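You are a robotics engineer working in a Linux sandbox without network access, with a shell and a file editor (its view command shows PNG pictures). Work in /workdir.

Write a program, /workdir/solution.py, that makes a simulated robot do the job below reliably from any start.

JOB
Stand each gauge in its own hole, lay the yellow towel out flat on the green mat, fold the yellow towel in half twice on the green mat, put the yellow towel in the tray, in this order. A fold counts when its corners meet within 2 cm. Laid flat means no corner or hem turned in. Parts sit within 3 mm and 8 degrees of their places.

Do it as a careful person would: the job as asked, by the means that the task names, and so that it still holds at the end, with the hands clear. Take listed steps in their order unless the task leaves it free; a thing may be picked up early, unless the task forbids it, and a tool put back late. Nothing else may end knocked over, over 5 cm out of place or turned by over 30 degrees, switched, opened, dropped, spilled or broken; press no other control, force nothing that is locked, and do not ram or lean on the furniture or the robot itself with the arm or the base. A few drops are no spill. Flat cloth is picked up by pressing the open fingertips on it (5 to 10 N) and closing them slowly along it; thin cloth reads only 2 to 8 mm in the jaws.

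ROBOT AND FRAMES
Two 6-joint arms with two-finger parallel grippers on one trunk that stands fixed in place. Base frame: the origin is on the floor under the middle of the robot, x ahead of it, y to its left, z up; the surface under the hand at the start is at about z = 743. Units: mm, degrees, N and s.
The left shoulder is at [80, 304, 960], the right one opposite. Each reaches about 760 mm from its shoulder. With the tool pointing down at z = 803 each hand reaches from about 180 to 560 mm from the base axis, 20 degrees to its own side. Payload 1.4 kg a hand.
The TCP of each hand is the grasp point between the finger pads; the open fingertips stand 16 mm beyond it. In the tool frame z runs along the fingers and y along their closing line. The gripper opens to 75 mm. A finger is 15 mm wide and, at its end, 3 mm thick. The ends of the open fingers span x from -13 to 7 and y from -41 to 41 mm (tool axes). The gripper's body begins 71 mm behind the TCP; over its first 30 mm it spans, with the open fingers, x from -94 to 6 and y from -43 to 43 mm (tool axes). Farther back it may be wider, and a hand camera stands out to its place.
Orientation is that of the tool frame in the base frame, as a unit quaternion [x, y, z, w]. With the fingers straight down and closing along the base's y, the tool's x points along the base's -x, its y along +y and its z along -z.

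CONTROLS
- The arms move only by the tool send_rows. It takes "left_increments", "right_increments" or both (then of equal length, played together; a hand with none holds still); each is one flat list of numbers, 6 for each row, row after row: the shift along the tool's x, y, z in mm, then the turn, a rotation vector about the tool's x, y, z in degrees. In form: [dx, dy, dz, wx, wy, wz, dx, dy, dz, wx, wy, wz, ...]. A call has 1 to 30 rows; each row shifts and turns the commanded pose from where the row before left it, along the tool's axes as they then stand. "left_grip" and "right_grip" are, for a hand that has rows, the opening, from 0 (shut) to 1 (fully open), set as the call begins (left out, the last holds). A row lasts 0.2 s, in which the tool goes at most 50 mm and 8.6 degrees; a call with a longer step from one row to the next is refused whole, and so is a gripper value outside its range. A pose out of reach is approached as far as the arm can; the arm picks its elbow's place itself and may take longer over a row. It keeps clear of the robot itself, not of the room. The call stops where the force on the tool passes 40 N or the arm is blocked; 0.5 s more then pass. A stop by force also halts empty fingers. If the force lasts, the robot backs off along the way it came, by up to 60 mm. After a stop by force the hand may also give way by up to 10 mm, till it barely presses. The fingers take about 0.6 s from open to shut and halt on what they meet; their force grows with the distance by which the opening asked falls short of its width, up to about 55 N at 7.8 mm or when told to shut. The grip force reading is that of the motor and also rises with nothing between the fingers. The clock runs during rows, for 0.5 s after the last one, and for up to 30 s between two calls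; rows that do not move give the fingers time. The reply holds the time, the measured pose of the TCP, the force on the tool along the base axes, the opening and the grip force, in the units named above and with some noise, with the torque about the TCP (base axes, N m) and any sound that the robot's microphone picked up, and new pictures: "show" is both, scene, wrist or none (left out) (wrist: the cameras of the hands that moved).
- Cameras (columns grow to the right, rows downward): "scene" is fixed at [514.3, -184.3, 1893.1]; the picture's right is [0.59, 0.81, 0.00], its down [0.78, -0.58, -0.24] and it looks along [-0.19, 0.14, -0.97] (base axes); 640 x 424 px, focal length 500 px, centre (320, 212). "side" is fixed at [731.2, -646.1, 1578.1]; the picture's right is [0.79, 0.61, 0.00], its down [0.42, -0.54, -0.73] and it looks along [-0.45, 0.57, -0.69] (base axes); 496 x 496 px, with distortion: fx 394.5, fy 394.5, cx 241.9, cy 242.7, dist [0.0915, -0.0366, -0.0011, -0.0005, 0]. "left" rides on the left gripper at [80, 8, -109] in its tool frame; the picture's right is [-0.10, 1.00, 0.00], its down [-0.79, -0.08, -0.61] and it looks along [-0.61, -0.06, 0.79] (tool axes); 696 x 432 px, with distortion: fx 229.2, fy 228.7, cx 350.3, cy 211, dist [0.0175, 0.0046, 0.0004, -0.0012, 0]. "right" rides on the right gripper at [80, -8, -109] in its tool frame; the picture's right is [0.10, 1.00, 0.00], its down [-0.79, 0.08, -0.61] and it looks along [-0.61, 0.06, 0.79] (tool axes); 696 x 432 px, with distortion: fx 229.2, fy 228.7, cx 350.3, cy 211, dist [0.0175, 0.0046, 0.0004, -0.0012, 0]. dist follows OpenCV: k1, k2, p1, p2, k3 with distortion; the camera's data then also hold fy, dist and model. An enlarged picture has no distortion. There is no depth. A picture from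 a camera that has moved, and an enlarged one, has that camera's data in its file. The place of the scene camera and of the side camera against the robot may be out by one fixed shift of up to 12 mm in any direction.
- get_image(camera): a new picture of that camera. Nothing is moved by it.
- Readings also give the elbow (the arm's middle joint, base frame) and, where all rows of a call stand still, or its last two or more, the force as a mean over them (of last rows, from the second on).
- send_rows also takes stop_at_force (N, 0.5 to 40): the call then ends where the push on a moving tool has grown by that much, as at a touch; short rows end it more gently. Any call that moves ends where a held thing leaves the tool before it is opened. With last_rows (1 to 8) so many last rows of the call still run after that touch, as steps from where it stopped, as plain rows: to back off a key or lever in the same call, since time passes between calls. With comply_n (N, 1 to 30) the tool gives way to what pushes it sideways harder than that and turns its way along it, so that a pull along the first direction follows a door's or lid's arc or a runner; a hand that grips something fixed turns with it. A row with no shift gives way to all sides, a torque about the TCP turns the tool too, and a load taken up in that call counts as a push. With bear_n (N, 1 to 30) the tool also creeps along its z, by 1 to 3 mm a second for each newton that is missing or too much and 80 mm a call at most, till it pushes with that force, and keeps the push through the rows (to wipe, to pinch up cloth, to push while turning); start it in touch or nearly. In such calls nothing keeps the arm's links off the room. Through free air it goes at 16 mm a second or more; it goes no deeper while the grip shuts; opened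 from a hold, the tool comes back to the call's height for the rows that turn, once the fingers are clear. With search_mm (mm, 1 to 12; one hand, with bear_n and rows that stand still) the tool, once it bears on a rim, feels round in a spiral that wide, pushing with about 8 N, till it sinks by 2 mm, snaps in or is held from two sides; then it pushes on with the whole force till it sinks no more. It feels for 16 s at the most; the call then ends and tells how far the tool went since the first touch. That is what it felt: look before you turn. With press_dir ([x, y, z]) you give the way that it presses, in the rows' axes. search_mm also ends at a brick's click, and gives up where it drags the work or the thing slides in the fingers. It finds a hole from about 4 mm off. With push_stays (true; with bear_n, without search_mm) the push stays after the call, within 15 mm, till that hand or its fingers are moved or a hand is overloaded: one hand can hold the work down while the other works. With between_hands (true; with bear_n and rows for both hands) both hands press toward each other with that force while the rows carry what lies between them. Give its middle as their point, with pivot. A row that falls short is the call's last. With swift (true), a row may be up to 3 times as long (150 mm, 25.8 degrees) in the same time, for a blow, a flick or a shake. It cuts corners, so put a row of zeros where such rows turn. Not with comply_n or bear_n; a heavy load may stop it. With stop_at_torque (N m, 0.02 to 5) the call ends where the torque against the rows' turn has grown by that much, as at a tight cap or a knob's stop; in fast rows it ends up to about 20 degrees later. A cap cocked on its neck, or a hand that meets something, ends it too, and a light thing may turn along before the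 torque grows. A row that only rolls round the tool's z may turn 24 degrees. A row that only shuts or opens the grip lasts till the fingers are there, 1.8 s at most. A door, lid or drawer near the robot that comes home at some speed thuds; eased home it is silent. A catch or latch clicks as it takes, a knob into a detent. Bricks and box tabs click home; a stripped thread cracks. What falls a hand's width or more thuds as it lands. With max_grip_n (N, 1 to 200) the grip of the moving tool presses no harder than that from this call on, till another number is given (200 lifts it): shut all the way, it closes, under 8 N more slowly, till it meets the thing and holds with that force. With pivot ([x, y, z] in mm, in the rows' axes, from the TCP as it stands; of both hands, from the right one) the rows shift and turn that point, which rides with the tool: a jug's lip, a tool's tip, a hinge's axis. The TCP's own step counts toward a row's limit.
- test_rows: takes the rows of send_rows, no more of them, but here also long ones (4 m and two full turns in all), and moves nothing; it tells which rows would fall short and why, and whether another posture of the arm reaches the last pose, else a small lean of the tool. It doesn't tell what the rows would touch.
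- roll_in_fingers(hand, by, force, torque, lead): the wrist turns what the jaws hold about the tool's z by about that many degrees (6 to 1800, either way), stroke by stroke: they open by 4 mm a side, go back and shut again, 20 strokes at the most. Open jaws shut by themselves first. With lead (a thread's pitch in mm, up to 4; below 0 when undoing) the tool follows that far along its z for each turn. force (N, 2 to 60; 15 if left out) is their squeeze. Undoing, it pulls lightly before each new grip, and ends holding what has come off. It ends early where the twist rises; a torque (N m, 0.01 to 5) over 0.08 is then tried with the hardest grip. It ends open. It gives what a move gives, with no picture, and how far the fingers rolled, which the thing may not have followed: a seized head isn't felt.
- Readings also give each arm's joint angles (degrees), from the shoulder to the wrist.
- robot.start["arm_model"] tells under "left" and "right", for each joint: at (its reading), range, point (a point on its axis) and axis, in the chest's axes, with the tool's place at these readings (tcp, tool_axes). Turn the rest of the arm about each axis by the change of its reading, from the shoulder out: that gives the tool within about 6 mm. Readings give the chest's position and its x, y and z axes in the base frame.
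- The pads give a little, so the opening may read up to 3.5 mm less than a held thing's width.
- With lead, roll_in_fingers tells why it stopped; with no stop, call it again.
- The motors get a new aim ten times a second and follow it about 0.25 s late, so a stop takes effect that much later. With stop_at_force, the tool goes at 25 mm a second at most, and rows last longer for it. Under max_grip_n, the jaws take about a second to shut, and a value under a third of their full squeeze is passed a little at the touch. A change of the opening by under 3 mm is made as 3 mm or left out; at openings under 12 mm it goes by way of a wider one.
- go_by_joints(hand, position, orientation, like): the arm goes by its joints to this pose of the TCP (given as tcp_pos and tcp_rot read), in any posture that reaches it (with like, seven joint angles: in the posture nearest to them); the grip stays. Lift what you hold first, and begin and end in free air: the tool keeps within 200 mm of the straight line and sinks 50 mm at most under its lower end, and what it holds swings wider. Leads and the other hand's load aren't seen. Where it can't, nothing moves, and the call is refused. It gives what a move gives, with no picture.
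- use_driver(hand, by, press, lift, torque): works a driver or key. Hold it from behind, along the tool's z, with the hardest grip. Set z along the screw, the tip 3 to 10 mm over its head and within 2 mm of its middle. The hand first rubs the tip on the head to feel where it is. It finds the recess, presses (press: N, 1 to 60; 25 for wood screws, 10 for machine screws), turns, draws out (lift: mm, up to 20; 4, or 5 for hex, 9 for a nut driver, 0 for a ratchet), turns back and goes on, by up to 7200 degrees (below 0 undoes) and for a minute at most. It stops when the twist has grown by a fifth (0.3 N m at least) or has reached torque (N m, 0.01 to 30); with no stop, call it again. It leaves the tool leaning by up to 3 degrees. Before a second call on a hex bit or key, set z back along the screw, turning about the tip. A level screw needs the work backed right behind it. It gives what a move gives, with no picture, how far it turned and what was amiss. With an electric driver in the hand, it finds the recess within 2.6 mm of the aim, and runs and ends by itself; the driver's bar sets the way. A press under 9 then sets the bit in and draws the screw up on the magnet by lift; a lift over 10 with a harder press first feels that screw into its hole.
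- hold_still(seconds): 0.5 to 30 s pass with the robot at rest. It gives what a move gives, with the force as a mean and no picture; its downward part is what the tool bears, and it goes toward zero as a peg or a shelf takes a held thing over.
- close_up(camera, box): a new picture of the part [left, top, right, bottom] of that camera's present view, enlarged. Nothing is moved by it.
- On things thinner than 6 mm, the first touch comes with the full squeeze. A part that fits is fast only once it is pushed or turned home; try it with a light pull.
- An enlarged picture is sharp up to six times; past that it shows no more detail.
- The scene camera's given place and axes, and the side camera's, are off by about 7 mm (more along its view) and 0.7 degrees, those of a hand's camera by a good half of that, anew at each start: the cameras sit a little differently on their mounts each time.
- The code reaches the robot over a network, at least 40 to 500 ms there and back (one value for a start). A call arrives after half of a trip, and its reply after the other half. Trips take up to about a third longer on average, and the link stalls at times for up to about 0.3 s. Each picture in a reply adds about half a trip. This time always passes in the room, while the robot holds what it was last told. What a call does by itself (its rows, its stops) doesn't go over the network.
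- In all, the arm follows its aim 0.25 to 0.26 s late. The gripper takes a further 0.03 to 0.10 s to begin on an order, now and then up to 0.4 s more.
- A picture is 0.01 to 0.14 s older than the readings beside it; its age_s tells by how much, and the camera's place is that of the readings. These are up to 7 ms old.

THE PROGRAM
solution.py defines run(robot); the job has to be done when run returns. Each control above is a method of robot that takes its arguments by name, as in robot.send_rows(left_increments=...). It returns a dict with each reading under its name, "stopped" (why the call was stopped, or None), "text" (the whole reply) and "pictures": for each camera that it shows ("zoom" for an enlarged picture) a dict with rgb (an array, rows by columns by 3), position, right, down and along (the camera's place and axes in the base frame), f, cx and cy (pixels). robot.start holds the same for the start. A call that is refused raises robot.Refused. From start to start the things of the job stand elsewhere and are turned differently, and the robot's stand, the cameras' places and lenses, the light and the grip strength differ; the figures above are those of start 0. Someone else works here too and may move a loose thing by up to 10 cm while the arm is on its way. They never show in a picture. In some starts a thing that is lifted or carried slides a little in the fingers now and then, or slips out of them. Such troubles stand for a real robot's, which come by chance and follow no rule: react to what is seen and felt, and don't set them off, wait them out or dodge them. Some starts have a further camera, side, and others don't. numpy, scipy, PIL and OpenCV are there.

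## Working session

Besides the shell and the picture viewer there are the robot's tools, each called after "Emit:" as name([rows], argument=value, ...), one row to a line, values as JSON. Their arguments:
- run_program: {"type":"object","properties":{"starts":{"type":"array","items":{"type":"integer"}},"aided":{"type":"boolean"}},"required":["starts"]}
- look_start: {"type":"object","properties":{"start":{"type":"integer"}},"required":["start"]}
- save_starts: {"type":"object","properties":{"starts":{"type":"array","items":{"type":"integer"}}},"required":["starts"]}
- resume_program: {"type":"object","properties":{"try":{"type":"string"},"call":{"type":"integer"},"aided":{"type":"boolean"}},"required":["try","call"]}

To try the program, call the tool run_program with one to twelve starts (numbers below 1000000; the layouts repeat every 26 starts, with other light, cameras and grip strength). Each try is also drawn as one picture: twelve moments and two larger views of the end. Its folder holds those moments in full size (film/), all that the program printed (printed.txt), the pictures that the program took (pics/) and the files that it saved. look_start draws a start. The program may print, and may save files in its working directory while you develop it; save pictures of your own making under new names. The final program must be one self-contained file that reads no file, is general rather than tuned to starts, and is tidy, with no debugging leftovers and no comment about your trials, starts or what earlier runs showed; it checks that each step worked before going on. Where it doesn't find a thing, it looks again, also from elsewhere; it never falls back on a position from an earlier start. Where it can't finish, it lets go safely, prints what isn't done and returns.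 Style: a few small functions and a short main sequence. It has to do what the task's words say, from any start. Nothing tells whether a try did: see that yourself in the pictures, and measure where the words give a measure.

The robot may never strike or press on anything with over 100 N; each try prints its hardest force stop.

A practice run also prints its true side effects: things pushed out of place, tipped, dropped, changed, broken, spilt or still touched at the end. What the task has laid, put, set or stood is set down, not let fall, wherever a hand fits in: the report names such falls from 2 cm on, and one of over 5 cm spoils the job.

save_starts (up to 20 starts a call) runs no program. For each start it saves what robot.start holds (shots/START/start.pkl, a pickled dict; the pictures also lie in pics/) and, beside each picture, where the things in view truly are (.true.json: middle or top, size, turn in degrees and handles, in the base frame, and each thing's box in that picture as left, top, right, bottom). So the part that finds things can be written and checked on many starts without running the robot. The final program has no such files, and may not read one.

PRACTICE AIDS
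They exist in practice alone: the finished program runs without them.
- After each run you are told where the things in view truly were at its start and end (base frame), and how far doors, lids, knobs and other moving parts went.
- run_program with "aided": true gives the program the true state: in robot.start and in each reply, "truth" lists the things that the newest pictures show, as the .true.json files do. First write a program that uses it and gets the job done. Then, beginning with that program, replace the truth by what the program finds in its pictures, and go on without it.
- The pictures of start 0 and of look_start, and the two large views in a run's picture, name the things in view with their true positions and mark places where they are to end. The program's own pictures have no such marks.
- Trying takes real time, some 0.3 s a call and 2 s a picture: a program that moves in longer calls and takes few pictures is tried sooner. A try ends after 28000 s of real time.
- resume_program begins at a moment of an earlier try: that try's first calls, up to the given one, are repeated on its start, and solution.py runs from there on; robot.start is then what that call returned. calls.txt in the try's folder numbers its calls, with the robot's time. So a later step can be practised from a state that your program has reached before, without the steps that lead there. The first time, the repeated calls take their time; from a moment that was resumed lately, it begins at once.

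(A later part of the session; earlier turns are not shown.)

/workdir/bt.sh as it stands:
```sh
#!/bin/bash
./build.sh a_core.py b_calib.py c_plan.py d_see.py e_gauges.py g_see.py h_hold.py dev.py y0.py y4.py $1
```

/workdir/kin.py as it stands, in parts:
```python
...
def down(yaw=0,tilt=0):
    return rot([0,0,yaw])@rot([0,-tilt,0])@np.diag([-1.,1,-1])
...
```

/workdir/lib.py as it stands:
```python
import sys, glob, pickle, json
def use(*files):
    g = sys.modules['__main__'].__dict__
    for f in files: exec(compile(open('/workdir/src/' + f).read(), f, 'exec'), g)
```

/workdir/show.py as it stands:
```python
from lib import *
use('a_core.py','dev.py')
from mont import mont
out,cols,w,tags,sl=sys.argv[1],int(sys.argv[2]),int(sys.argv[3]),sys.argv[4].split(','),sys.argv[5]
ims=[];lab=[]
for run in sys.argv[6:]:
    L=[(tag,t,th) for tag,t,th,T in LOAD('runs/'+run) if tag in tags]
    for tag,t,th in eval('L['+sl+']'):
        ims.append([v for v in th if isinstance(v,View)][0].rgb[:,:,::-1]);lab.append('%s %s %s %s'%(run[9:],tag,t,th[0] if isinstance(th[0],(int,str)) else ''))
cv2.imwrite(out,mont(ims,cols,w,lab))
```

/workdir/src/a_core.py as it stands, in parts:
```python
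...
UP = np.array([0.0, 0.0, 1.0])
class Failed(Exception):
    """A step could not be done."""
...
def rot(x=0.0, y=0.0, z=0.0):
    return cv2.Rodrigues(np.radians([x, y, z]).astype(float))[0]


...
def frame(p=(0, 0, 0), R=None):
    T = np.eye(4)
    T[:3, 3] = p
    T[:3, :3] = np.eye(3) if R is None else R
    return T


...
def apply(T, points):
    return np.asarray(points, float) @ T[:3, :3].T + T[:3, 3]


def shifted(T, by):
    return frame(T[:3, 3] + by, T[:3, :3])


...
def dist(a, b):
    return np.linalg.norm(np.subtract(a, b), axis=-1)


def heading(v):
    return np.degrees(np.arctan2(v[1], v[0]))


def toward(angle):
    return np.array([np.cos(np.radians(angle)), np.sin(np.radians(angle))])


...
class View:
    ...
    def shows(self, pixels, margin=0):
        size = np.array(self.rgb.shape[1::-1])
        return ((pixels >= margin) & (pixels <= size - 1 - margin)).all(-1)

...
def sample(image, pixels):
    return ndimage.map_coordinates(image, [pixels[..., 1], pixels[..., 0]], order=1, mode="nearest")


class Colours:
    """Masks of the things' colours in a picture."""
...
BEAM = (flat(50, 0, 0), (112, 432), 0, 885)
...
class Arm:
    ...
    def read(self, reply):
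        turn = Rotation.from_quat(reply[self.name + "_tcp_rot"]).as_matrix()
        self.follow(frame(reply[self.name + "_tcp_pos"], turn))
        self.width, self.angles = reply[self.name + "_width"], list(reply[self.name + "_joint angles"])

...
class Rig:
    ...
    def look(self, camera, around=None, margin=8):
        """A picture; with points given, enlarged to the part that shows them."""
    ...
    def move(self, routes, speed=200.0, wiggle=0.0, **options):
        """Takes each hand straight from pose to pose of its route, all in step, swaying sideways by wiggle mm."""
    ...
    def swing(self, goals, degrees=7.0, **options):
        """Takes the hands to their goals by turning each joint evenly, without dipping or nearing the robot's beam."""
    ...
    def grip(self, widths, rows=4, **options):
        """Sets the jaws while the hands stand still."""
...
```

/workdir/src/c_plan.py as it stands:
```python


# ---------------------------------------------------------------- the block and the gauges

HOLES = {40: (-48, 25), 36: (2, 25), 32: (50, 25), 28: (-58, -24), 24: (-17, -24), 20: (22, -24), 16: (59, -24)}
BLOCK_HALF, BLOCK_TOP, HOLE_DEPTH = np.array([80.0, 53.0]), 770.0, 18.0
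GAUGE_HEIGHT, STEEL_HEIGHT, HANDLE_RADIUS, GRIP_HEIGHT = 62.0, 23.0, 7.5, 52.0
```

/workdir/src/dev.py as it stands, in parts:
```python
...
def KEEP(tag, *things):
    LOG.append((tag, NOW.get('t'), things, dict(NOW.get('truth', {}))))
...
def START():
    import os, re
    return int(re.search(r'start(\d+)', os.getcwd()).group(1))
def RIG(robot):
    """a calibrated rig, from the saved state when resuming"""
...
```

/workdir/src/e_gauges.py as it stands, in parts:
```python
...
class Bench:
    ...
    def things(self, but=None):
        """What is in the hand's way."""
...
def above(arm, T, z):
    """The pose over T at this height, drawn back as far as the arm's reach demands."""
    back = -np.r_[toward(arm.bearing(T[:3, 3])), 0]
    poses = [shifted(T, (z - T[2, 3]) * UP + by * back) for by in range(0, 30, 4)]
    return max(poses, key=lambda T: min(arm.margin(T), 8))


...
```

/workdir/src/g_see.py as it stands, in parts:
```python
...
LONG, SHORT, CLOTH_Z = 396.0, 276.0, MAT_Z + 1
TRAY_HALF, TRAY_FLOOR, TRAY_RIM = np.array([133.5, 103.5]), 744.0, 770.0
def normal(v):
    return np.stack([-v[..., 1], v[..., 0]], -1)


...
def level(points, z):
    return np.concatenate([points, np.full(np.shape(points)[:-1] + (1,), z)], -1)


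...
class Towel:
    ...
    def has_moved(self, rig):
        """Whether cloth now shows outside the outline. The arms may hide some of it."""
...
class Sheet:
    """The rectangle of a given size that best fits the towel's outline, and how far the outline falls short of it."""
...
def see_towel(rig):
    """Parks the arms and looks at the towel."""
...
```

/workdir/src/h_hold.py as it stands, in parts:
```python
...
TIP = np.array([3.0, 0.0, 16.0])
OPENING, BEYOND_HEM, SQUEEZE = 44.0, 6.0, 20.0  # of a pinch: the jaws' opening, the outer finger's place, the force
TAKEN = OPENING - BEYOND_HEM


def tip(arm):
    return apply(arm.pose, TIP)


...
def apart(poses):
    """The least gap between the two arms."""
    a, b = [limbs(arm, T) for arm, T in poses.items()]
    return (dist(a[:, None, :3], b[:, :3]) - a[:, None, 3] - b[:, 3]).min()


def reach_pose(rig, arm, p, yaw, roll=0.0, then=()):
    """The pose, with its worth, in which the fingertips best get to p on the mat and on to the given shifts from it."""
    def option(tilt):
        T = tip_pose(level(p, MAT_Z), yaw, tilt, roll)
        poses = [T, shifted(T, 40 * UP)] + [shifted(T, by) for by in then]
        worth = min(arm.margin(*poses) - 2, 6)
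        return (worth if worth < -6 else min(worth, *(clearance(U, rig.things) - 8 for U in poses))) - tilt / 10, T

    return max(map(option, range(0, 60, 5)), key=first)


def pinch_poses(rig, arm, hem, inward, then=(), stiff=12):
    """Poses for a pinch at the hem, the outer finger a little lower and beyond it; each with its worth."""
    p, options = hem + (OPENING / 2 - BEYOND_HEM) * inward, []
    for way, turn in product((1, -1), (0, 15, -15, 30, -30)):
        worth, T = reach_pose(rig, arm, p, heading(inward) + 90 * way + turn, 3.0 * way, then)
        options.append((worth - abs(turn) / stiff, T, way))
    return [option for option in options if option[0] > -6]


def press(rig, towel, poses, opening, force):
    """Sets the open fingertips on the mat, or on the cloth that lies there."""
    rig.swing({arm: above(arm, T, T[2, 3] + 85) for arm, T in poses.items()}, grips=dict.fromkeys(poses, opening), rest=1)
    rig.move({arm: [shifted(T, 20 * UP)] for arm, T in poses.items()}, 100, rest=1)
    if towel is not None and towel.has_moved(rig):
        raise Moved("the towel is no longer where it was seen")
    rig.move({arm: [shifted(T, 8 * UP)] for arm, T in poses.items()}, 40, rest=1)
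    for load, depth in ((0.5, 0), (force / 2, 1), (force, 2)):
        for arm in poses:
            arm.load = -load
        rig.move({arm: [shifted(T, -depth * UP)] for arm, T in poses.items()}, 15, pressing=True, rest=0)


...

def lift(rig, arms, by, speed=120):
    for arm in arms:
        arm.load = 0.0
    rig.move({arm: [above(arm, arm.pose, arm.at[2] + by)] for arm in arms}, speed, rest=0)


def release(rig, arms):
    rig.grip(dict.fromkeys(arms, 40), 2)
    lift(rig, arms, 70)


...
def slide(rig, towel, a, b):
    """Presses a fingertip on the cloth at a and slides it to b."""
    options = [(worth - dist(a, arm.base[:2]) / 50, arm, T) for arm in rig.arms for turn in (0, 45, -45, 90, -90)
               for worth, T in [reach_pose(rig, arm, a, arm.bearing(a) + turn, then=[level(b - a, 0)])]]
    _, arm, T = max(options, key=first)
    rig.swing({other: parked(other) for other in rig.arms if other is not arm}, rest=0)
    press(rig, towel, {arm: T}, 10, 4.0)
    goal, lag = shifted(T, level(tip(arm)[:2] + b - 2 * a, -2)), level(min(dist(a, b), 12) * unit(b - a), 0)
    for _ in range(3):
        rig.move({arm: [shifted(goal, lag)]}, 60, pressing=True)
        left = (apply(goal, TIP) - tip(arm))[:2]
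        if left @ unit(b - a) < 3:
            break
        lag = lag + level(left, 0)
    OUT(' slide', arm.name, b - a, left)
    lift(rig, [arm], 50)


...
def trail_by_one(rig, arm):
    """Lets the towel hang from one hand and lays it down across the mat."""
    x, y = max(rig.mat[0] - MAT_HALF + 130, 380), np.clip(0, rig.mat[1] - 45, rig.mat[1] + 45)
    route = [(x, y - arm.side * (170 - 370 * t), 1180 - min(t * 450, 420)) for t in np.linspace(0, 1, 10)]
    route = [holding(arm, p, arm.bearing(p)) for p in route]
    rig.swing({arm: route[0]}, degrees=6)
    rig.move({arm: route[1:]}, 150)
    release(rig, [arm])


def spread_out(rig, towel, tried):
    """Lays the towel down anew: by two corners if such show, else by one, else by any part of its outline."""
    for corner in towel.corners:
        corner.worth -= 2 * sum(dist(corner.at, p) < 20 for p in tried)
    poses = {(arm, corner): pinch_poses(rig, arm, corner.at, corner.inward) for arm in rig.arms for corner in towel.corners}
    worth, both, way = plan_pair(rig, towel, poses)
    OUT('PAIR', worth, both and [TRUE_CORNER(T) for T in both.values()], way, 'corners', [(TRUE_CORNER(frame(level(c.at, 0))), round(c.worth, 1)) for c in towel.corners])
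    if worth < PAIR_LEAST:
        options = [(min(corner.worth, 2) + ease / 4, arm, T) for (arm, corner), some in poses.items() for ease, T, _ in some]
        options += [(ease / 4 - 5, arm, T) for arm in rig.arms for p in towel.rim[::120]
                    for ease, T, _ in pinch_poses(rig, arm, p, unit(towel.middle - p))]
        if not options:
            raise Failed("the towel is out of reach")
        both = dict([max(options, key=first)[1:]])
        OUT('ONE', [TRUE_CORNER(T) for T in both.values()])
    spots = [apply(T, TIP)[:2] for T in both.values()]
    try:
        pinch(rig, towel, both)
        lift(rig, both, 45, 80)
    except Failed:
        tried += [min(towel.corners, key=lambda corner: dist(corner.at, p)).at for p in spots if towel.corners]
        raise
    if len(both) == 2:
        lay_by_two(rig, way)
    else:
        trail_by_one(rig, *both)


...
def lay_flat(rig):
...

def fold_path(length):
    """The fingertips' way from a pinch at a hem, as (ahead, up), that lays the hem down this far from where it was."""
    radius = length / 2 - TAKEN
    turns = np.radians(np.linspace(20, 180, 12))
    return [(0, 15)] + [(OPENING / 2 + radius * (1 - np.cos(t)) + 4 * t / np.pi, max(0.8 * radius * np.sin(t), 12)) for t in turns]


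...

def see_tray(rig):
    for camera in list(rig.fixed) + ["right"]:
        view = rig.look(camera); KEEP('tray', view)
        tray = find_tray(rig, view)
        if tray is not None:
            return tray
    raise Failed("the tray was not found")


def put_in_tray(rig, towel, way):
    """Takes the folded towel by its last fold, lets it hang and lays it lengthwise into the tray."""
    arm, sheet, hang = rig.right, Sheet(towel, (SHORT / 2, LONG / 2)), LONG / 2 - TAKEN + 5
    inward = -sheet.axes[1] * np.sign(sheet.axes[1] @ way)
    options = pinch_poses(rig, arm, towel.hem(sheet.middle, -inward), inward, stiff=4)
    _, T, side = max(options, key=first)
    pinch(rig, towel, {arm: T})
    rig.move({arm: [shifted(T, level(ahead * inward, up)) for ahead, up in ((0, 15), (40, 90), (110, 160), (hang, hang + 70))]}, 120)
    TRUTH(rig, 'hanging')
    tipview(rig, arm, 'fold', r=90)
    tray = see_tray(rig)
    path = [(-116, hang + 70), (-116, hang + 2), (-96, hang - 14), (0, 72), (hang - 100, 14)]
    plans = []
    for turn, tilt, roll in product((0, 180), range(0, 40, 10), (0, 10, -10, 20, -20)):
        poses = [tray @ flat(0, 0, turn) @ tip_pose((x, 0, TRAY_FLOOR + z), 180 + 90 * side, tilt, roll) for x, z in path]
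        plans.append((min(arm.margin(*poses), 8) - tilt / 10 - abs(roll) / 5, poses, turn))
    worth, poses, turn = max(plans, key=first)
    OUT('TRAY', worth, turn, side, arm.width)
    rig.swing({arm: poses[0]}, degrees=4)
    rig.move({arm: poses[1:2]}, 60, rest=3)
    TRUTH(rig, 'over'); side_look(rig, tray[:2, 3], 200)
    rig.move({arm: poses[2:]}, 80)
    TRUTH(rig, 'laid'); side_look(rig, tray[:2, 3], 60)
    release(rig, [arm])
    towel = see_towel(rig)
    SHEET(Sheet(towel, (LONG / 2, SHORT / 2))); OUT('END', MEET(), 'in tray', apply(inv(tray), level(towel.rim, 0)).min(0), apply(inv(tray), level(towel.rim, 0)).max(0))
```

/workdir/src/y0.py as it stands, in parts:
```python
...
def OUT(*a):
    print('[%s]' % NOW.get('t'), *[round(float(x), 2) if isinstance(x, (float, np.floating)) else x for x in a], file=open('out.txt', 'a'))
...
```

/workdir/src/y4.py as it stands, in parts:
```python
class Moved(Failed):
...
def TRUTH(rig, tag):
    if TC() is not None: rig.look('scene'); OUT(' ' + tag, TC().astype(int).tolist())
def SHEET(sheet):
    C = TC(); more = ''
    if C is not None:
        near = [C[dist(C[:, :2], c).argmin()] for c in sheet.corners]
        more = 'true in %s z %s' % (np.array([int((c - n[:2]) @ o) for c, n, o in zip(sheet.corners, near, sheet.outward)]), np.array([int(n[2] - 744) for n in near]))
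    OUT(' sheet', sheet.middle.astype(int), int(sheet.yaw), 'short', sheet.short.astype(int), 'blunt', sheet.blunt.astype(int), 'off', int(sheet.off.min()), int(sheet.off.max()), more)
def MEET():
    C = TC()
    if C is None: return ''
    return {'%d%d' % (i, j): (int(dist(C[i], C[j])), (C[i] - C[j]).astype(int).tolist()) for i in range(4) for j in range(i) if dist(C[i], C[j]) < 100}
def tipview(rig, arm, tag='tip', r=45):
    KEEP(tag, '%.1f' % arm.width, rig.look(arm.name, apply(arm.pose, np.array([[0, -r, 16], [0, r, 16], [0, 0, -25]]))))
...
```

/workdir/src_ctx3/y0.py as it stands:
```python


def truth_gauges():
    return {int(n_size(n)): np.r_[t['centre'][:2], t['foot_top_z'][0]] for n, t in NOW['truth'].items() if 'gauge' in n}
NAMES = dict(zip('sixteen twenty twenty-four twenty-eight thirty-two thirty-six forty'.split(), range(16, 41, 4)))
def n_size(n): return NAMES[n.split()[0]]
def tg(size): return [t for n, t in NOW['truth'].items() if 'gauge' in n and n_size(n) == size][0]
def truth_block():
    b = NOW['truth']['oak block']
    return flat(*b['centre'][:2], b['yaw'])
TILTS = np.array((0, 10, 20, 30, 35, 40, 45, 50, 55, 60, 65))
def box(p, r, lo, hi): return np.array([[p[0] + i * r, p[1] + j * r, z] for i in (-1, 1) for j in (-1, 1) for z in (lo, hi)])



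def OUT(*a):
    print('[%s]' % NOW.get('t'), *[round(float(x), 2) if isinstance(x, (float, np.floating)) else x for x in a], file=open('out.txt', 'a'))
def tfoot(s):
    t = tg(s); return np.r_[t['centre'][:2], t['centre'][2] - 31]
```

View /workdir/v/a.png

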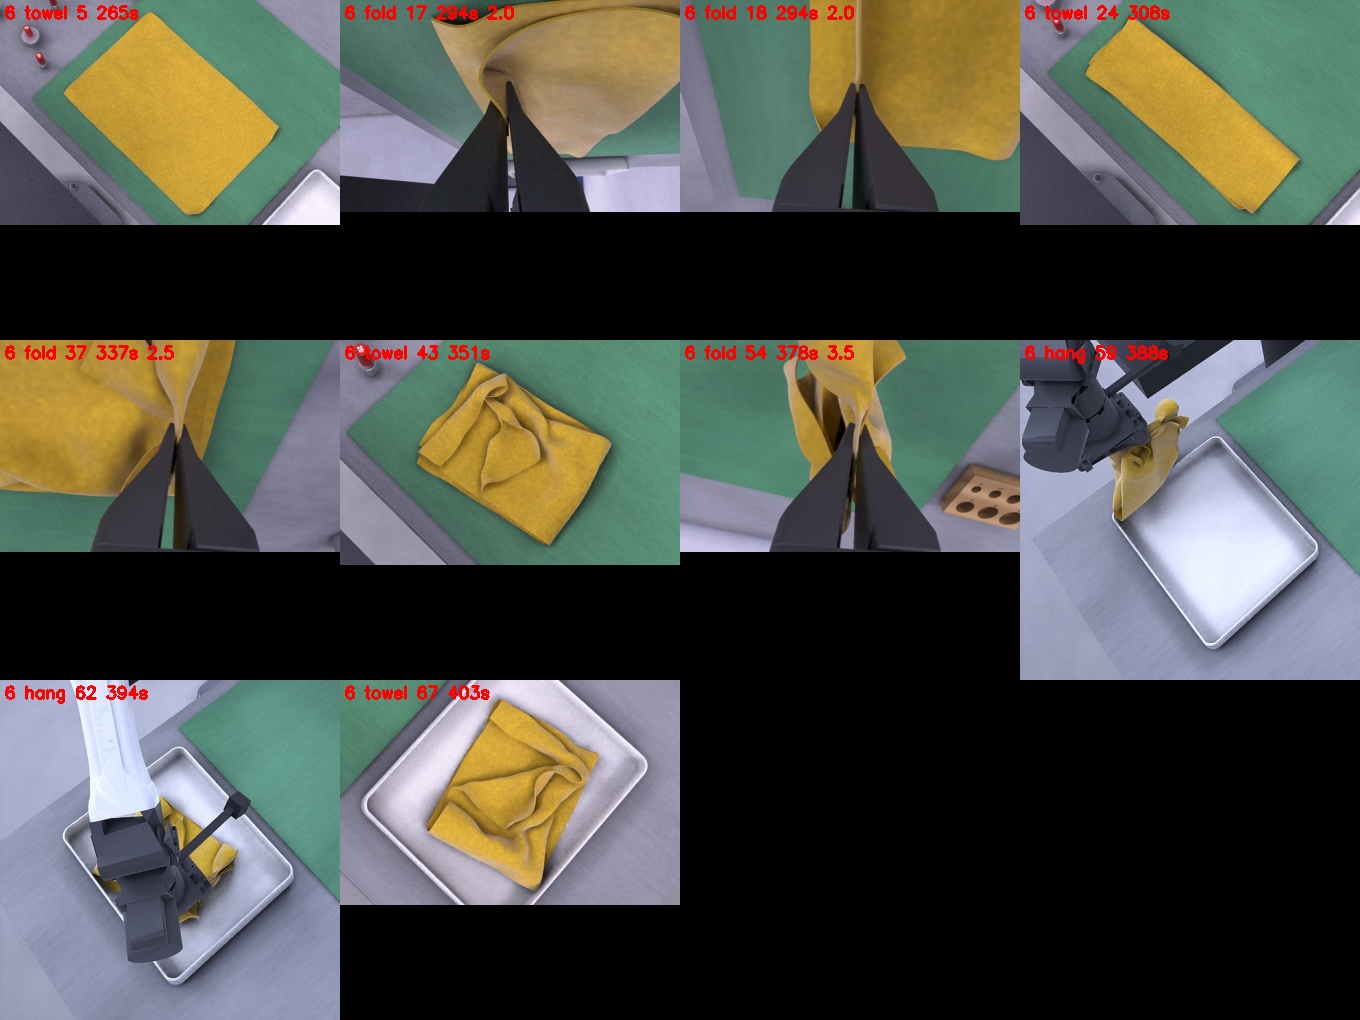

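```bash
cd /workdir; python3 - <<'E'
s=open('src/h_hold.py').read()
s=s.replace('''OPENING, BEYOND_HEM, SQUEEZE = 44.0, 6.0, 20.0  # of a pinch: the jaws' opening, the outer finger's place, the force
TAKEN = OPENING - BEYOND_HEM
''','''OPENING, BEYOND_HEM, SQUEEZE = 44.0, 6.0, 20.0  # of a pinch: the jaws' opening, the outer finger's place, the force
''')
s=s.replace('''def reach_pose(rig, arm, p, yaw, roll=0.0, then=()):
    """The pose, with its worth, in which the fingertips best get to p on the mat and on to the given shifts from it."""''','''def carried(T, way, ahead, up, lean=0.0):
    """The pose with the fingertips moved on that way and up, and the hand leaning ahead of them."""
    p = apply(T, TIP)
    return frame(p + level(ahead * way, up), rot(*level(lean * normal(way), 0))) @ frame(-p) @ T


def reach_pose(rig, arm, p, yaw, roll=0.0, then=()):
    """The pose, with its worth, in which the fingertips best get to p on the mat and are then carried on."""''')
s=s.replace("[shifted(T, by) for by in then]","[carried(T, *step) for step in then]")
s=s.replace("def pinch_poses(rig, arm, hem, inward, then=(), stiff=12):","def pinch_poses(rig, arm, hem, inward, opening=OPENING, then=(), stiff=12):").replace("p, options = hem + (OPENING / 2 - BEYOND_HEM) * inward, []","p, options = hem + (opening / 2 - BEYOND_HEM) * inward, []")
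s=s.replace("then=[level(b - a, 0)]","then=[(b - a, 1, 0)]")
a=s.index("def press(");b=s.index("def lift(")
s=s[:a]+'''def hover(rig, towel, poses, opening):
    """Brings the open fingertips close over the cloth, and makes sure that it is still there."""
    rig.swing({arm: above(arm, T, T[2, 3] + 85) for arm, T in poses.items()}, grips=dict.fromkeys(poses, opening), rest=1)
    rig.move({arm: [shifted(T, 20 * UP)] for arm, T in poses.items()}, 100, rest=1)
    if towel is not None and towel.has_moved(rig):
        raise Moved("the towel is no longer where it was seen")


def press(rig, poses, force):
    """Sets the fingertips on the mat, or on the cloth that lies there."""
    rig.move({arm: [shifted(T, 8 * UP)] for arm, T in poses.items()}, 40, rest=1)
    for load, depth in ((0.5, 0), (force / 2, 1), (force, 2)):
        for arm in poses:
            arm.load = -load
        rig.move({arm: [shifted(T, -depth * UP)] for arm, T in poses.items()}, 15, pressing=True, rest=0)


def has_cloth(arm):
    return 0.5 < arm.width < 30


def pinch(rig, poses):
    """Gathers the cloth into the jaws. Gives where the fingertips touched down."""
    press(rig, poses, 7.0)
    touched = {arm: tip(arm)[:2] for arm in poses}
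    rig.grip(dict.fromkeys(poses, 0), 8, max_grip_n=SQUEEZE)
    for arm in poses:
        arm.load = 0.0
        OUT(' pinch', arm.name, arm.width, touched[arm] - apply(poses[arm], TIP)[:2], tip(arm) - apply(poses[arm], TIP), 'tilt', int(np.degrees(np.arccos(-poses[arm][2, 2]))))
    if not all(map(has_cloth, poses)):
        raise Failed("the fingers missed the towel")
    return touched


def see_hem(rig, arm, p, outward):
    """How far beyond p the hand's camera sees the towel end; 0 if it can't tell."""
    ahead, aside = np.arange(-30, 30, 0.5), np.array(sorted(range(-60, 61, 4), key=abs))
    points = level(p + ahead[:, None] * outward + aside[:, None, None] * normal(outward), CLOTH_Z)
    view = rig.look(arm.name, points.reshape(-1, 3))
    colours, pixels = Colours(view.rgb), view.pixels(points)
    cloth, mat = [sample(mask * 1.0, pixels) > 0.5 for mask in (colours.yellow, colours.green)]
    ends = cloth[:, :-7] & ~cloth[:, 1:-6] & mat[:, 7:] & view.shows(pixels[:, 7:])
    found = [ahead[np.flatnonzero(line)[-1]] for line in ends if line.any()][:10]
    KEEP('hem', view); OUT('  hem', arm.name, np.array(found))
    return np.median(found) if len(found) > 3 else 0.0


def pinch_hems(rig, towel, poses, inward, opening):
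    """Pinches the hems where the hands' cameras see them. Gives the poses, and how much cloth each hand took."""
    hover(rig, towel, poses, opening)
    hems = {arm: apply(T, TIP)[:2] - (opening / 2 - BEYOND_HEM) * inward for arm, T in poses.items()}
    off = {arm: see_hem(rig, arm, hems[arm], -inward) for arm in poses}
    poses = {arm: carried(T, inward, -off[arm], 0) for arm, T in poses.items()}
    touched = pinch(rig, poses)
    for a in poses: tipview(rig, a, 'fold', r=70)
    return poses, {arm: (touched[arm] - hems[arm]) @ inward + off[arm] + opening / 2 for arm in poses}


'''+s[b:]
s=s.replace("    press(rig, towel, {arm: T}, 10, 4.0)\n","    hover(rig, towel, {arm: T}, 10)\n    press(rig, {arm: T}, 4.0)\n")
s=s.replace("        pinch(rig, towel, both)\n","        hover(rig, towel, both, OPENING)\n        pinch(rig, both)\n")
a=s.index("def fold_path(");b=s.index("def see_tray(")
s=s[:a]+'''def fold_path(start, end):
    """An arc of the fingertips, as (ahead, up, lean), from where the cloth leaves the inner finger to its end."""
    radius, turns = (end - start) / 2, np.radians(np.linspace(20, 180, 12))
    return [(start + radius * (1 - np.cos(t)), max(0.8 * radius * np.sin(t), LOW), LEAN * t / np.pi) for t in turns]


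def plan_fold(rig, towel, spots, way, opening):
    """For the hem behind the given spots to be laid on the hem ahead: the worth, the hands' poses, and the aims."""
    options, aims = {}, {arm: towel.hem(p, way) for arm, p in spots.items()}
    for arm, p in spots.items():
        hem = towel.hem(p, -way)
        path = fold_path(opening / 2, dist(hem, aims[arm]) - 1.5 * opening + 2 * BEYOND_HEM)
        options[arm] = pinch_poses(rig, arm, hem, way, opening, [(way, *path[k]) for k in (5, 11)], 6)
    plans = [(min(map(first, plan)) + sum(map(first, plan)) / 4, {arm: T for arm, (_, T, _) in zip(spots, plan)})
             for plan in product(*options.values())]
    clear = [plan for plan in plans if len(spots) == 1 or apart(plan[1]) > 20]
    return max(clear, key=first, default=(-np.inf, None)) + (aims, way, opening)


def fold(rig, towel, plans):
    """Carries a hem over in an arc, lets it go just above the other, and strokes it down. Gives the way it went."""
    worth, poses, aims, way, opening = max(plans, key=first)
    if poses is None:
        raise Failed("the hem is out of reach")
    OUT('FOLD', worth, way, [(arm.name, int(heading(-T[:, 0]))) for arm, T in poses.items()])
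    poses, taken = pinch_hems(rig, towel, poses, way, opening)
    TRUTH(rig, 'pinched')
    if len(poses) == 2:
        poses = {arm: shifted(T, (0, TAUT * arm.side, 0)) for arm, T in poses.items()}
    ends = {arm: (aims[arm] - apply(T, TIP)[:2]) @ way - taken[arm] for arm, T in poses.items()}
    rig.move({arm: [carried(T, way, *step) for step in [(0, 15)] + fold_path(opening / 2, ends[arm] - 20)[:10]]
              for arm, T in poses.items()}, 100)
    ends = {arm: ends[arm] + see_hem(rig, arm, aims[arm], way) for arm in poses}
    rig.move({arm: [carried(T, way, ends[arm] - 10, LOW + 5, LEAN), carried(T, way, ends[arm], LOW, LEAN)] for arm, T in poses.items()}, 40)
    TRUTH(rig, 'carried'); OUT(' tips', [(tip(a), tip(a) - apply(carried(T, way, ends[a], LOW), TIP), round(taken[a], 1), a.width) for a, T in poses.items()])
    for a in poses: tipview(rig, a, 'fold', r=90)
    rig.grip(dict.fromkeys(poses, 24), 2)
    rig.move({arm: [carried(T, way, ends[arm] + opening + ahead, LOW + up, LEAN / 2) for ahead, up in ((5, 0), (10, 60))]
              for arm, T in poses.items()}, 60, rest=0)
    return way


def fold_twice(rig, towel):
    sheet = Sheet(towel, (SHORT, LONG))
    spots = {arm: sheet.middle + arm.side * (LONG / 2 - INBOARD) * sheet.axes[1] for arm in rig.arms}
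    fold(rig, towel, [plan_fold(rig, towel, spots, -sheet.axes[0], OPENING)])
    towel = see_towel(rig)
    sheet = Sheet(towel, (SHORT / 2, LONG)); SHEET(sheet); OUT('FOLD1', MEET())
    way = fold(rig, towel, [plan_fold(rig, towel, {arm: sheet.middle - ASIDE * sheet.axes[0]}, side * sheet.axes[1], DEEP) for arm in rig.arms for side in (1, -1)])
    towel = see_towel(rig)
    SHEET(Sheet(towel, (SHORT / 2, LONG / 2))); OUT('FOLD2', MEET())
    return towel, way


'''+s[b:]
s=s.replace("LONG / 2 - TAKEN + 5","LONG / 2 - DEEP + 11")
s=s.replace('''towel.hem(sheet.middle, -inward), inward, stiff=4)
    _, T, side = max(options, key=first)
    pinch(rig, towel, {arm: T})
''','''towel.hem(sheet.middle - ASIDE * sheet.axes[0], -inward), inward, DEEP, stiff=4)
    _, T, side = max(options, key=first)
    pinch_hems(rig, towel, {arm: T}, inward, DEEP)
''')
s=s.replace('''    release(rig, [arm])
    towel = see_towel(rig)
    SHEET(Sheet(towel, (LONG / 2''','''    rig.grip({arm: 30}, 2)
    rig.move({arm: [carried(poses[-1], toward(heading(tray[:, 0]) + turn), ahead, up) for ahead, up in ((40, 4), (48, 70))]}, 60, rest=0)
    towel = see_towel(rig)
    SHEET(Sheet(towel, (LONG / 2''')
s=s.replace("(hang - 100, 14)]","(hang - 100, 18)]")
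open('src/h_hold.py','w').write(s)
E
cat > src/z7.py <<'E'

LAYS, PAIR_LEAST = 8, 1.5
LOW, LEAN, TAUT, INBOARD, DEEP, ASIDE = 12, 20, 2, 16, 60, 10
def main(robot):
    rig = RIG(robot); rig.things = [BEAM]
    put_in_tray(rig, *fold_twice(rig, see_towel(rig)))
E
./bt.sh z7.py
```

```text
(no output)
```

Emit:
resume_program(try="041_start6", call=122, aided=true)

```text
start 6: the program ran to its end; ended at 409 s after 78 calls; force stops 0; side effects: none; picture: runs/047_start6/film.png
truly, at the start (base frame, mm): oak block middle [615.0, 263.0, 755.0], turned -90.0 degrees; sixteen millimetre gauge middle [431.0, 281.0, 771.0], turned 95.0 degrees; twenty millimetre gauge middle [317.0, 196.0, 771.0], turned -107.0 degrees; twenty-four millimetre gauge middle [493.0, 272.0, 771.0], turned -29.0 degrees; twenty-eight millimetre gauge middle [437.0, 342.0, 771.0], turned 105.0 degrees; thirty-two millimetre gauge middle [457.0, 448.0, 771.0], turned -61.0 degrees; thirty-six millimetre gauge middle [323.0, 372.0, 771.0], turned 26.0 degrees; forty millimetre gauge middle [342.0, 262.0, 771.0], turned -32.0 degrees; yellow towel middle [394.0, -228.0, 760.0], its own corners [[396.0, -276.0, 744.0], [481.0, -288.0, 772.0], [519.0, -178.0, 744.0], [282.0, -127.0, 744.0]], 32% lying open; green mat top [505.0, -100.0, 743.0], turned -90.0 degrees; tray top [420.0, -485.0, 744.0], turned -90.0 degrees
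truly, at the end (base frame, mm): oak block middle [615.0, 263.0, 755.0], turned -90.0 degrees; sixteen millimetre gauge middle [431.0, 281.0, 771.0], turned 95.0 degrees; twenty millimetre gauge middle [317.0, 196.0, 771.0], turned -107.0 degrees; twenty-four millimetre gauge middle [493.0, 272.0, 771.0], turned -29.0 degrees; twenty-eight millimetre gauge middle [437.0, 342.0, 771.0], turned 105.0 degrees; thirty-two millimetre gauge middle [457.0, 448.0, 771.0], turned -61.0 degrees; thirty-six millimetre gauge middle [323.0, 372.0, 771.0], turned 26.0 degrees; forty millimetre gauge middle [342.0, 262.0, 771.0], turned -32.0 degrees; yellow towel middle [435.0, -489.0, 751.0], its own corners [[348.0, -429.0, 764.0], [339.0, -440.0, 751.0], [337.0, -442.0, 752.0], [336.0, -432.0, 752.0]], 26% lying open; green mat top [505.0, -100.0, 743.0], turned -90.0 degrees; tray top [420.0, -485.0, 744.0], turned -90.0 degrees; tray middle [420.0, -485.0, 755.0], turned -90.0 degrees
real 264 cpu 4
```

```bash
cd /workdir; cat runs/047_start6/out.txt runs/047_start6/printed.txt; python3 show.py v/a.png 5 280 towel,fold,hem 1: 047_start6
```

```text
[5 265s] TOWEL 1.01 1.0 [[303, 117, 744], [574, 119, 744], [572, -268, 752], [308, -263, 757]] [271, 387, 264, 380]
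[5 265s] FOLD 5.25 [-1.  0.] [('left', -90), ('right', -90)]
[9 275s]   hem left [-1.5 -1.5 -1.5 -1.5 -1.5 -1.5 -9. ]
[10 275s]   hem right [ -1.5  -2.   -1.5  -2.   -1.5  -2.   -1.   -2.5  -1.  -20.5]
[15 288s]  pinch left 9.0 [-3.6  3. ] [-2.5  1.1 -2.6] tilt 30
[15 288s]  pinch right 11.5 [-3.1 -0.3] [-0.8  0.4 -1.8] tilt 3
[18 288s]  pinched [[316, 122, 744], [562, 109, 752], [563, -256, 758], [317, -261, 757]]
[20 295s]   hem left []
[21 295s]   hem right [ -6.   -4.5  -7.5  -3.5  -9.5  -3.  -13.5  -3.   -3.   -3. ]
[23 299s]  carried [[316, 121, 744], [343, 114, 762], [346, -258, 772], [314, -260, 758]]
[23 299s]  tips [(array([341.7, 109.4, 754.1]), array([-0.8,  2.4, -0.9]), np.float64(41.6), 8.8), (array([ 350.2, -260.9,  756. ]), array([2.5, 0.1, 1. ]), np.float64(41.1), 2.0)]
[31 314s] TOWEL 0.52 0.53 [[316, 121, 744], [323, 109, 757], [324, -271, 749], [311, -264, 756]] [19, 380, 16, 385]
[31 314s]  sheet [379 -75] 0 short [7 0 0 4] blunt [14  2  1  4] off -4 4 true in [  8  87 100   3] z [12  5 13  0]
[31 314s] FOLD1 {'10': (19, [7, -12, 13]), '32': (16, [-13, 7, 7])}
[31 314s] FOLD 6.25 [-0. -1.] [('right', 0)]
[35 324s]   hem right [1.  1.  1.5 1.  1.  1.5 1.5 1.5 1.5 1. ]
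[40 338s]  pinch right 6.8 [0.1 0.3] [ 0.9 -3.7  0.9] tilt 10
[42 338s]  pinched [[322, 116, 745], [337, 118, 765], [323, -261, 749], [310, -257, 756]]
[44 345s]   hem right [-15.5 -15.  -15.  -15.  -15.5 -15.  -15.5 -15.  -15.5 -15. ]
[46 349s]  carried [[320, -186, 768], [334, -200, 789], [317, -253, 748], [309, -254, 755]]
[46 349s]  tips [(array([ 367.7, -208.4,  755.1]), array([0.3, 0.5, 0.1]), np.float64(53.7), 5.5)]
[52 358s] TOWEL 0.26 0.27 [[309, -233, 759], [318, -248, 751], [317, -253, 746], [309, -255, 754]] [19, 7, 11, 22]
[52 358s]  sheet [ 375 -157] 0 short [ 2 -3 -1  2] blunt [9 1 1 2] off -1 7 true in [  3  94 219 126] z [10  7 15 15]
[52 358s] FOLD2 {'10': (19, [9, -15, -8]), '20': (25, [8, -20, -13]), '21': (7, [-1, -5, -5]), '30': (22, [0, -22, -5]), '31': (11, [-9, -7, 3]), '32': (11, [-8, -2, 8])}
[56 366s]   hem right [-1.5 -1.5 -1.5 -1.5 -1.5 -1.5 -1.5 -1.5 -1.5 -1.5]
[61 378s]  pinch right 7.8 [-0.   1.1] [ 0.1  8.9 -0.7] tilt 3
[64 384s]  hanging [[318, -65, 989], [317, -88, 992], [320, -102, 975], [321, -110, 980]]
[66 384s] tray 0.57 [ 419.4 -489.3] 0.0
[66 384s] TRAY 4.0 180 -1 7.0
[69 394s]  over [[538, -431, 918], [518, -441, 913], [516, -444, 900], [508, -450, 902]]
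[72 399s]  laid [[382, -431, 792], [359, -439, 787], [356, -442, 774], [349, -445, 772]]
[78 408s] TOWEL 0.25 0.26 [[348, -429, 764], [339, -440, 751], [337, -442, 752], [336, -432, 752]] [19, 3, 10, 17]
[78 408s]  sheet [ 437 -493] 3 short [4 0 2 6] blunt [18  3  1  9] off -9 7 true in [ 89 228 130   2] z [ 8 20 20  8]
[78 408s] END {'10': (19, [-9, -11, -13]), '20': (20, [-11, -13, -12]), '21': (3, [-2, -2, 1]), '30': (17, [-12, -3, -12]), '31': (8, [-3, 8, 1]), '32': (10, [-1, 10, 0])} in tray [-83.2 -84.8   0. ] [120.   71.3   0. ]
real 264 cpu 4
```

View /workdir/v/a.png

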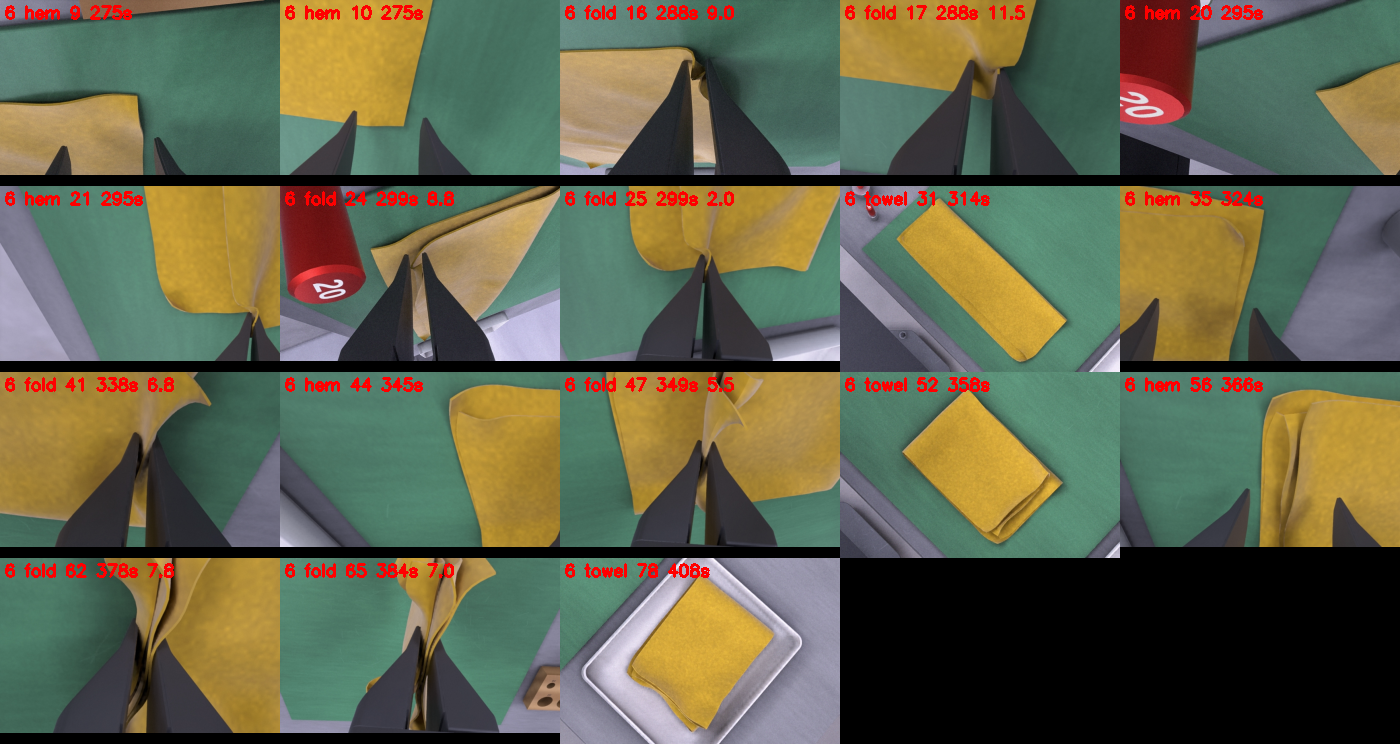

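```bash
cd /workdir; python3 - <<'E'
s=open('src/h_hold.py').read()
s=s.replace('''    ends = {arm: ends[arm] + see_hem(rig, arm, aims[arm], way) for arm in poses}
''','''    seen = {arm: see_hem(rig, arm, aims[arm], way) for arm in poses}
    ends = {arm: ends[arm] + seen[arm] + EXTRA[len(poses)] for arm in poses}
''')
s=s.replace("round(taken[a], 1), a.width)","round(float(taken[a]), 1), float(seen[a]), a.width)")
open('src/h_hold.py','w').write(s)
E
cat > src/z8.py <<'E'

LAYS, PAIR_LEAST = 7, 1.5
LOW, LEAN, TAUT, INBOARD, DEEP, ASIDE = 12, 20, 2, 16, 60, 10
EXTRA = {1: 12, 2: 8}
def main(robot):
    global INBOARD
    INBOARD = (18, 38)[START() % 2]
    rig = RIG(robot); rig.things = [BEAM]
    tray = see_tray(rig); rig.things.append((tray, TRAY_HALF, 2, TRAY_RIM))
    towel = lay_flat(rig)
    put_in_tray(rig, *fold_twice(rig, towel))
E
./bt.sh z8.py
```

```text
(no output)
```

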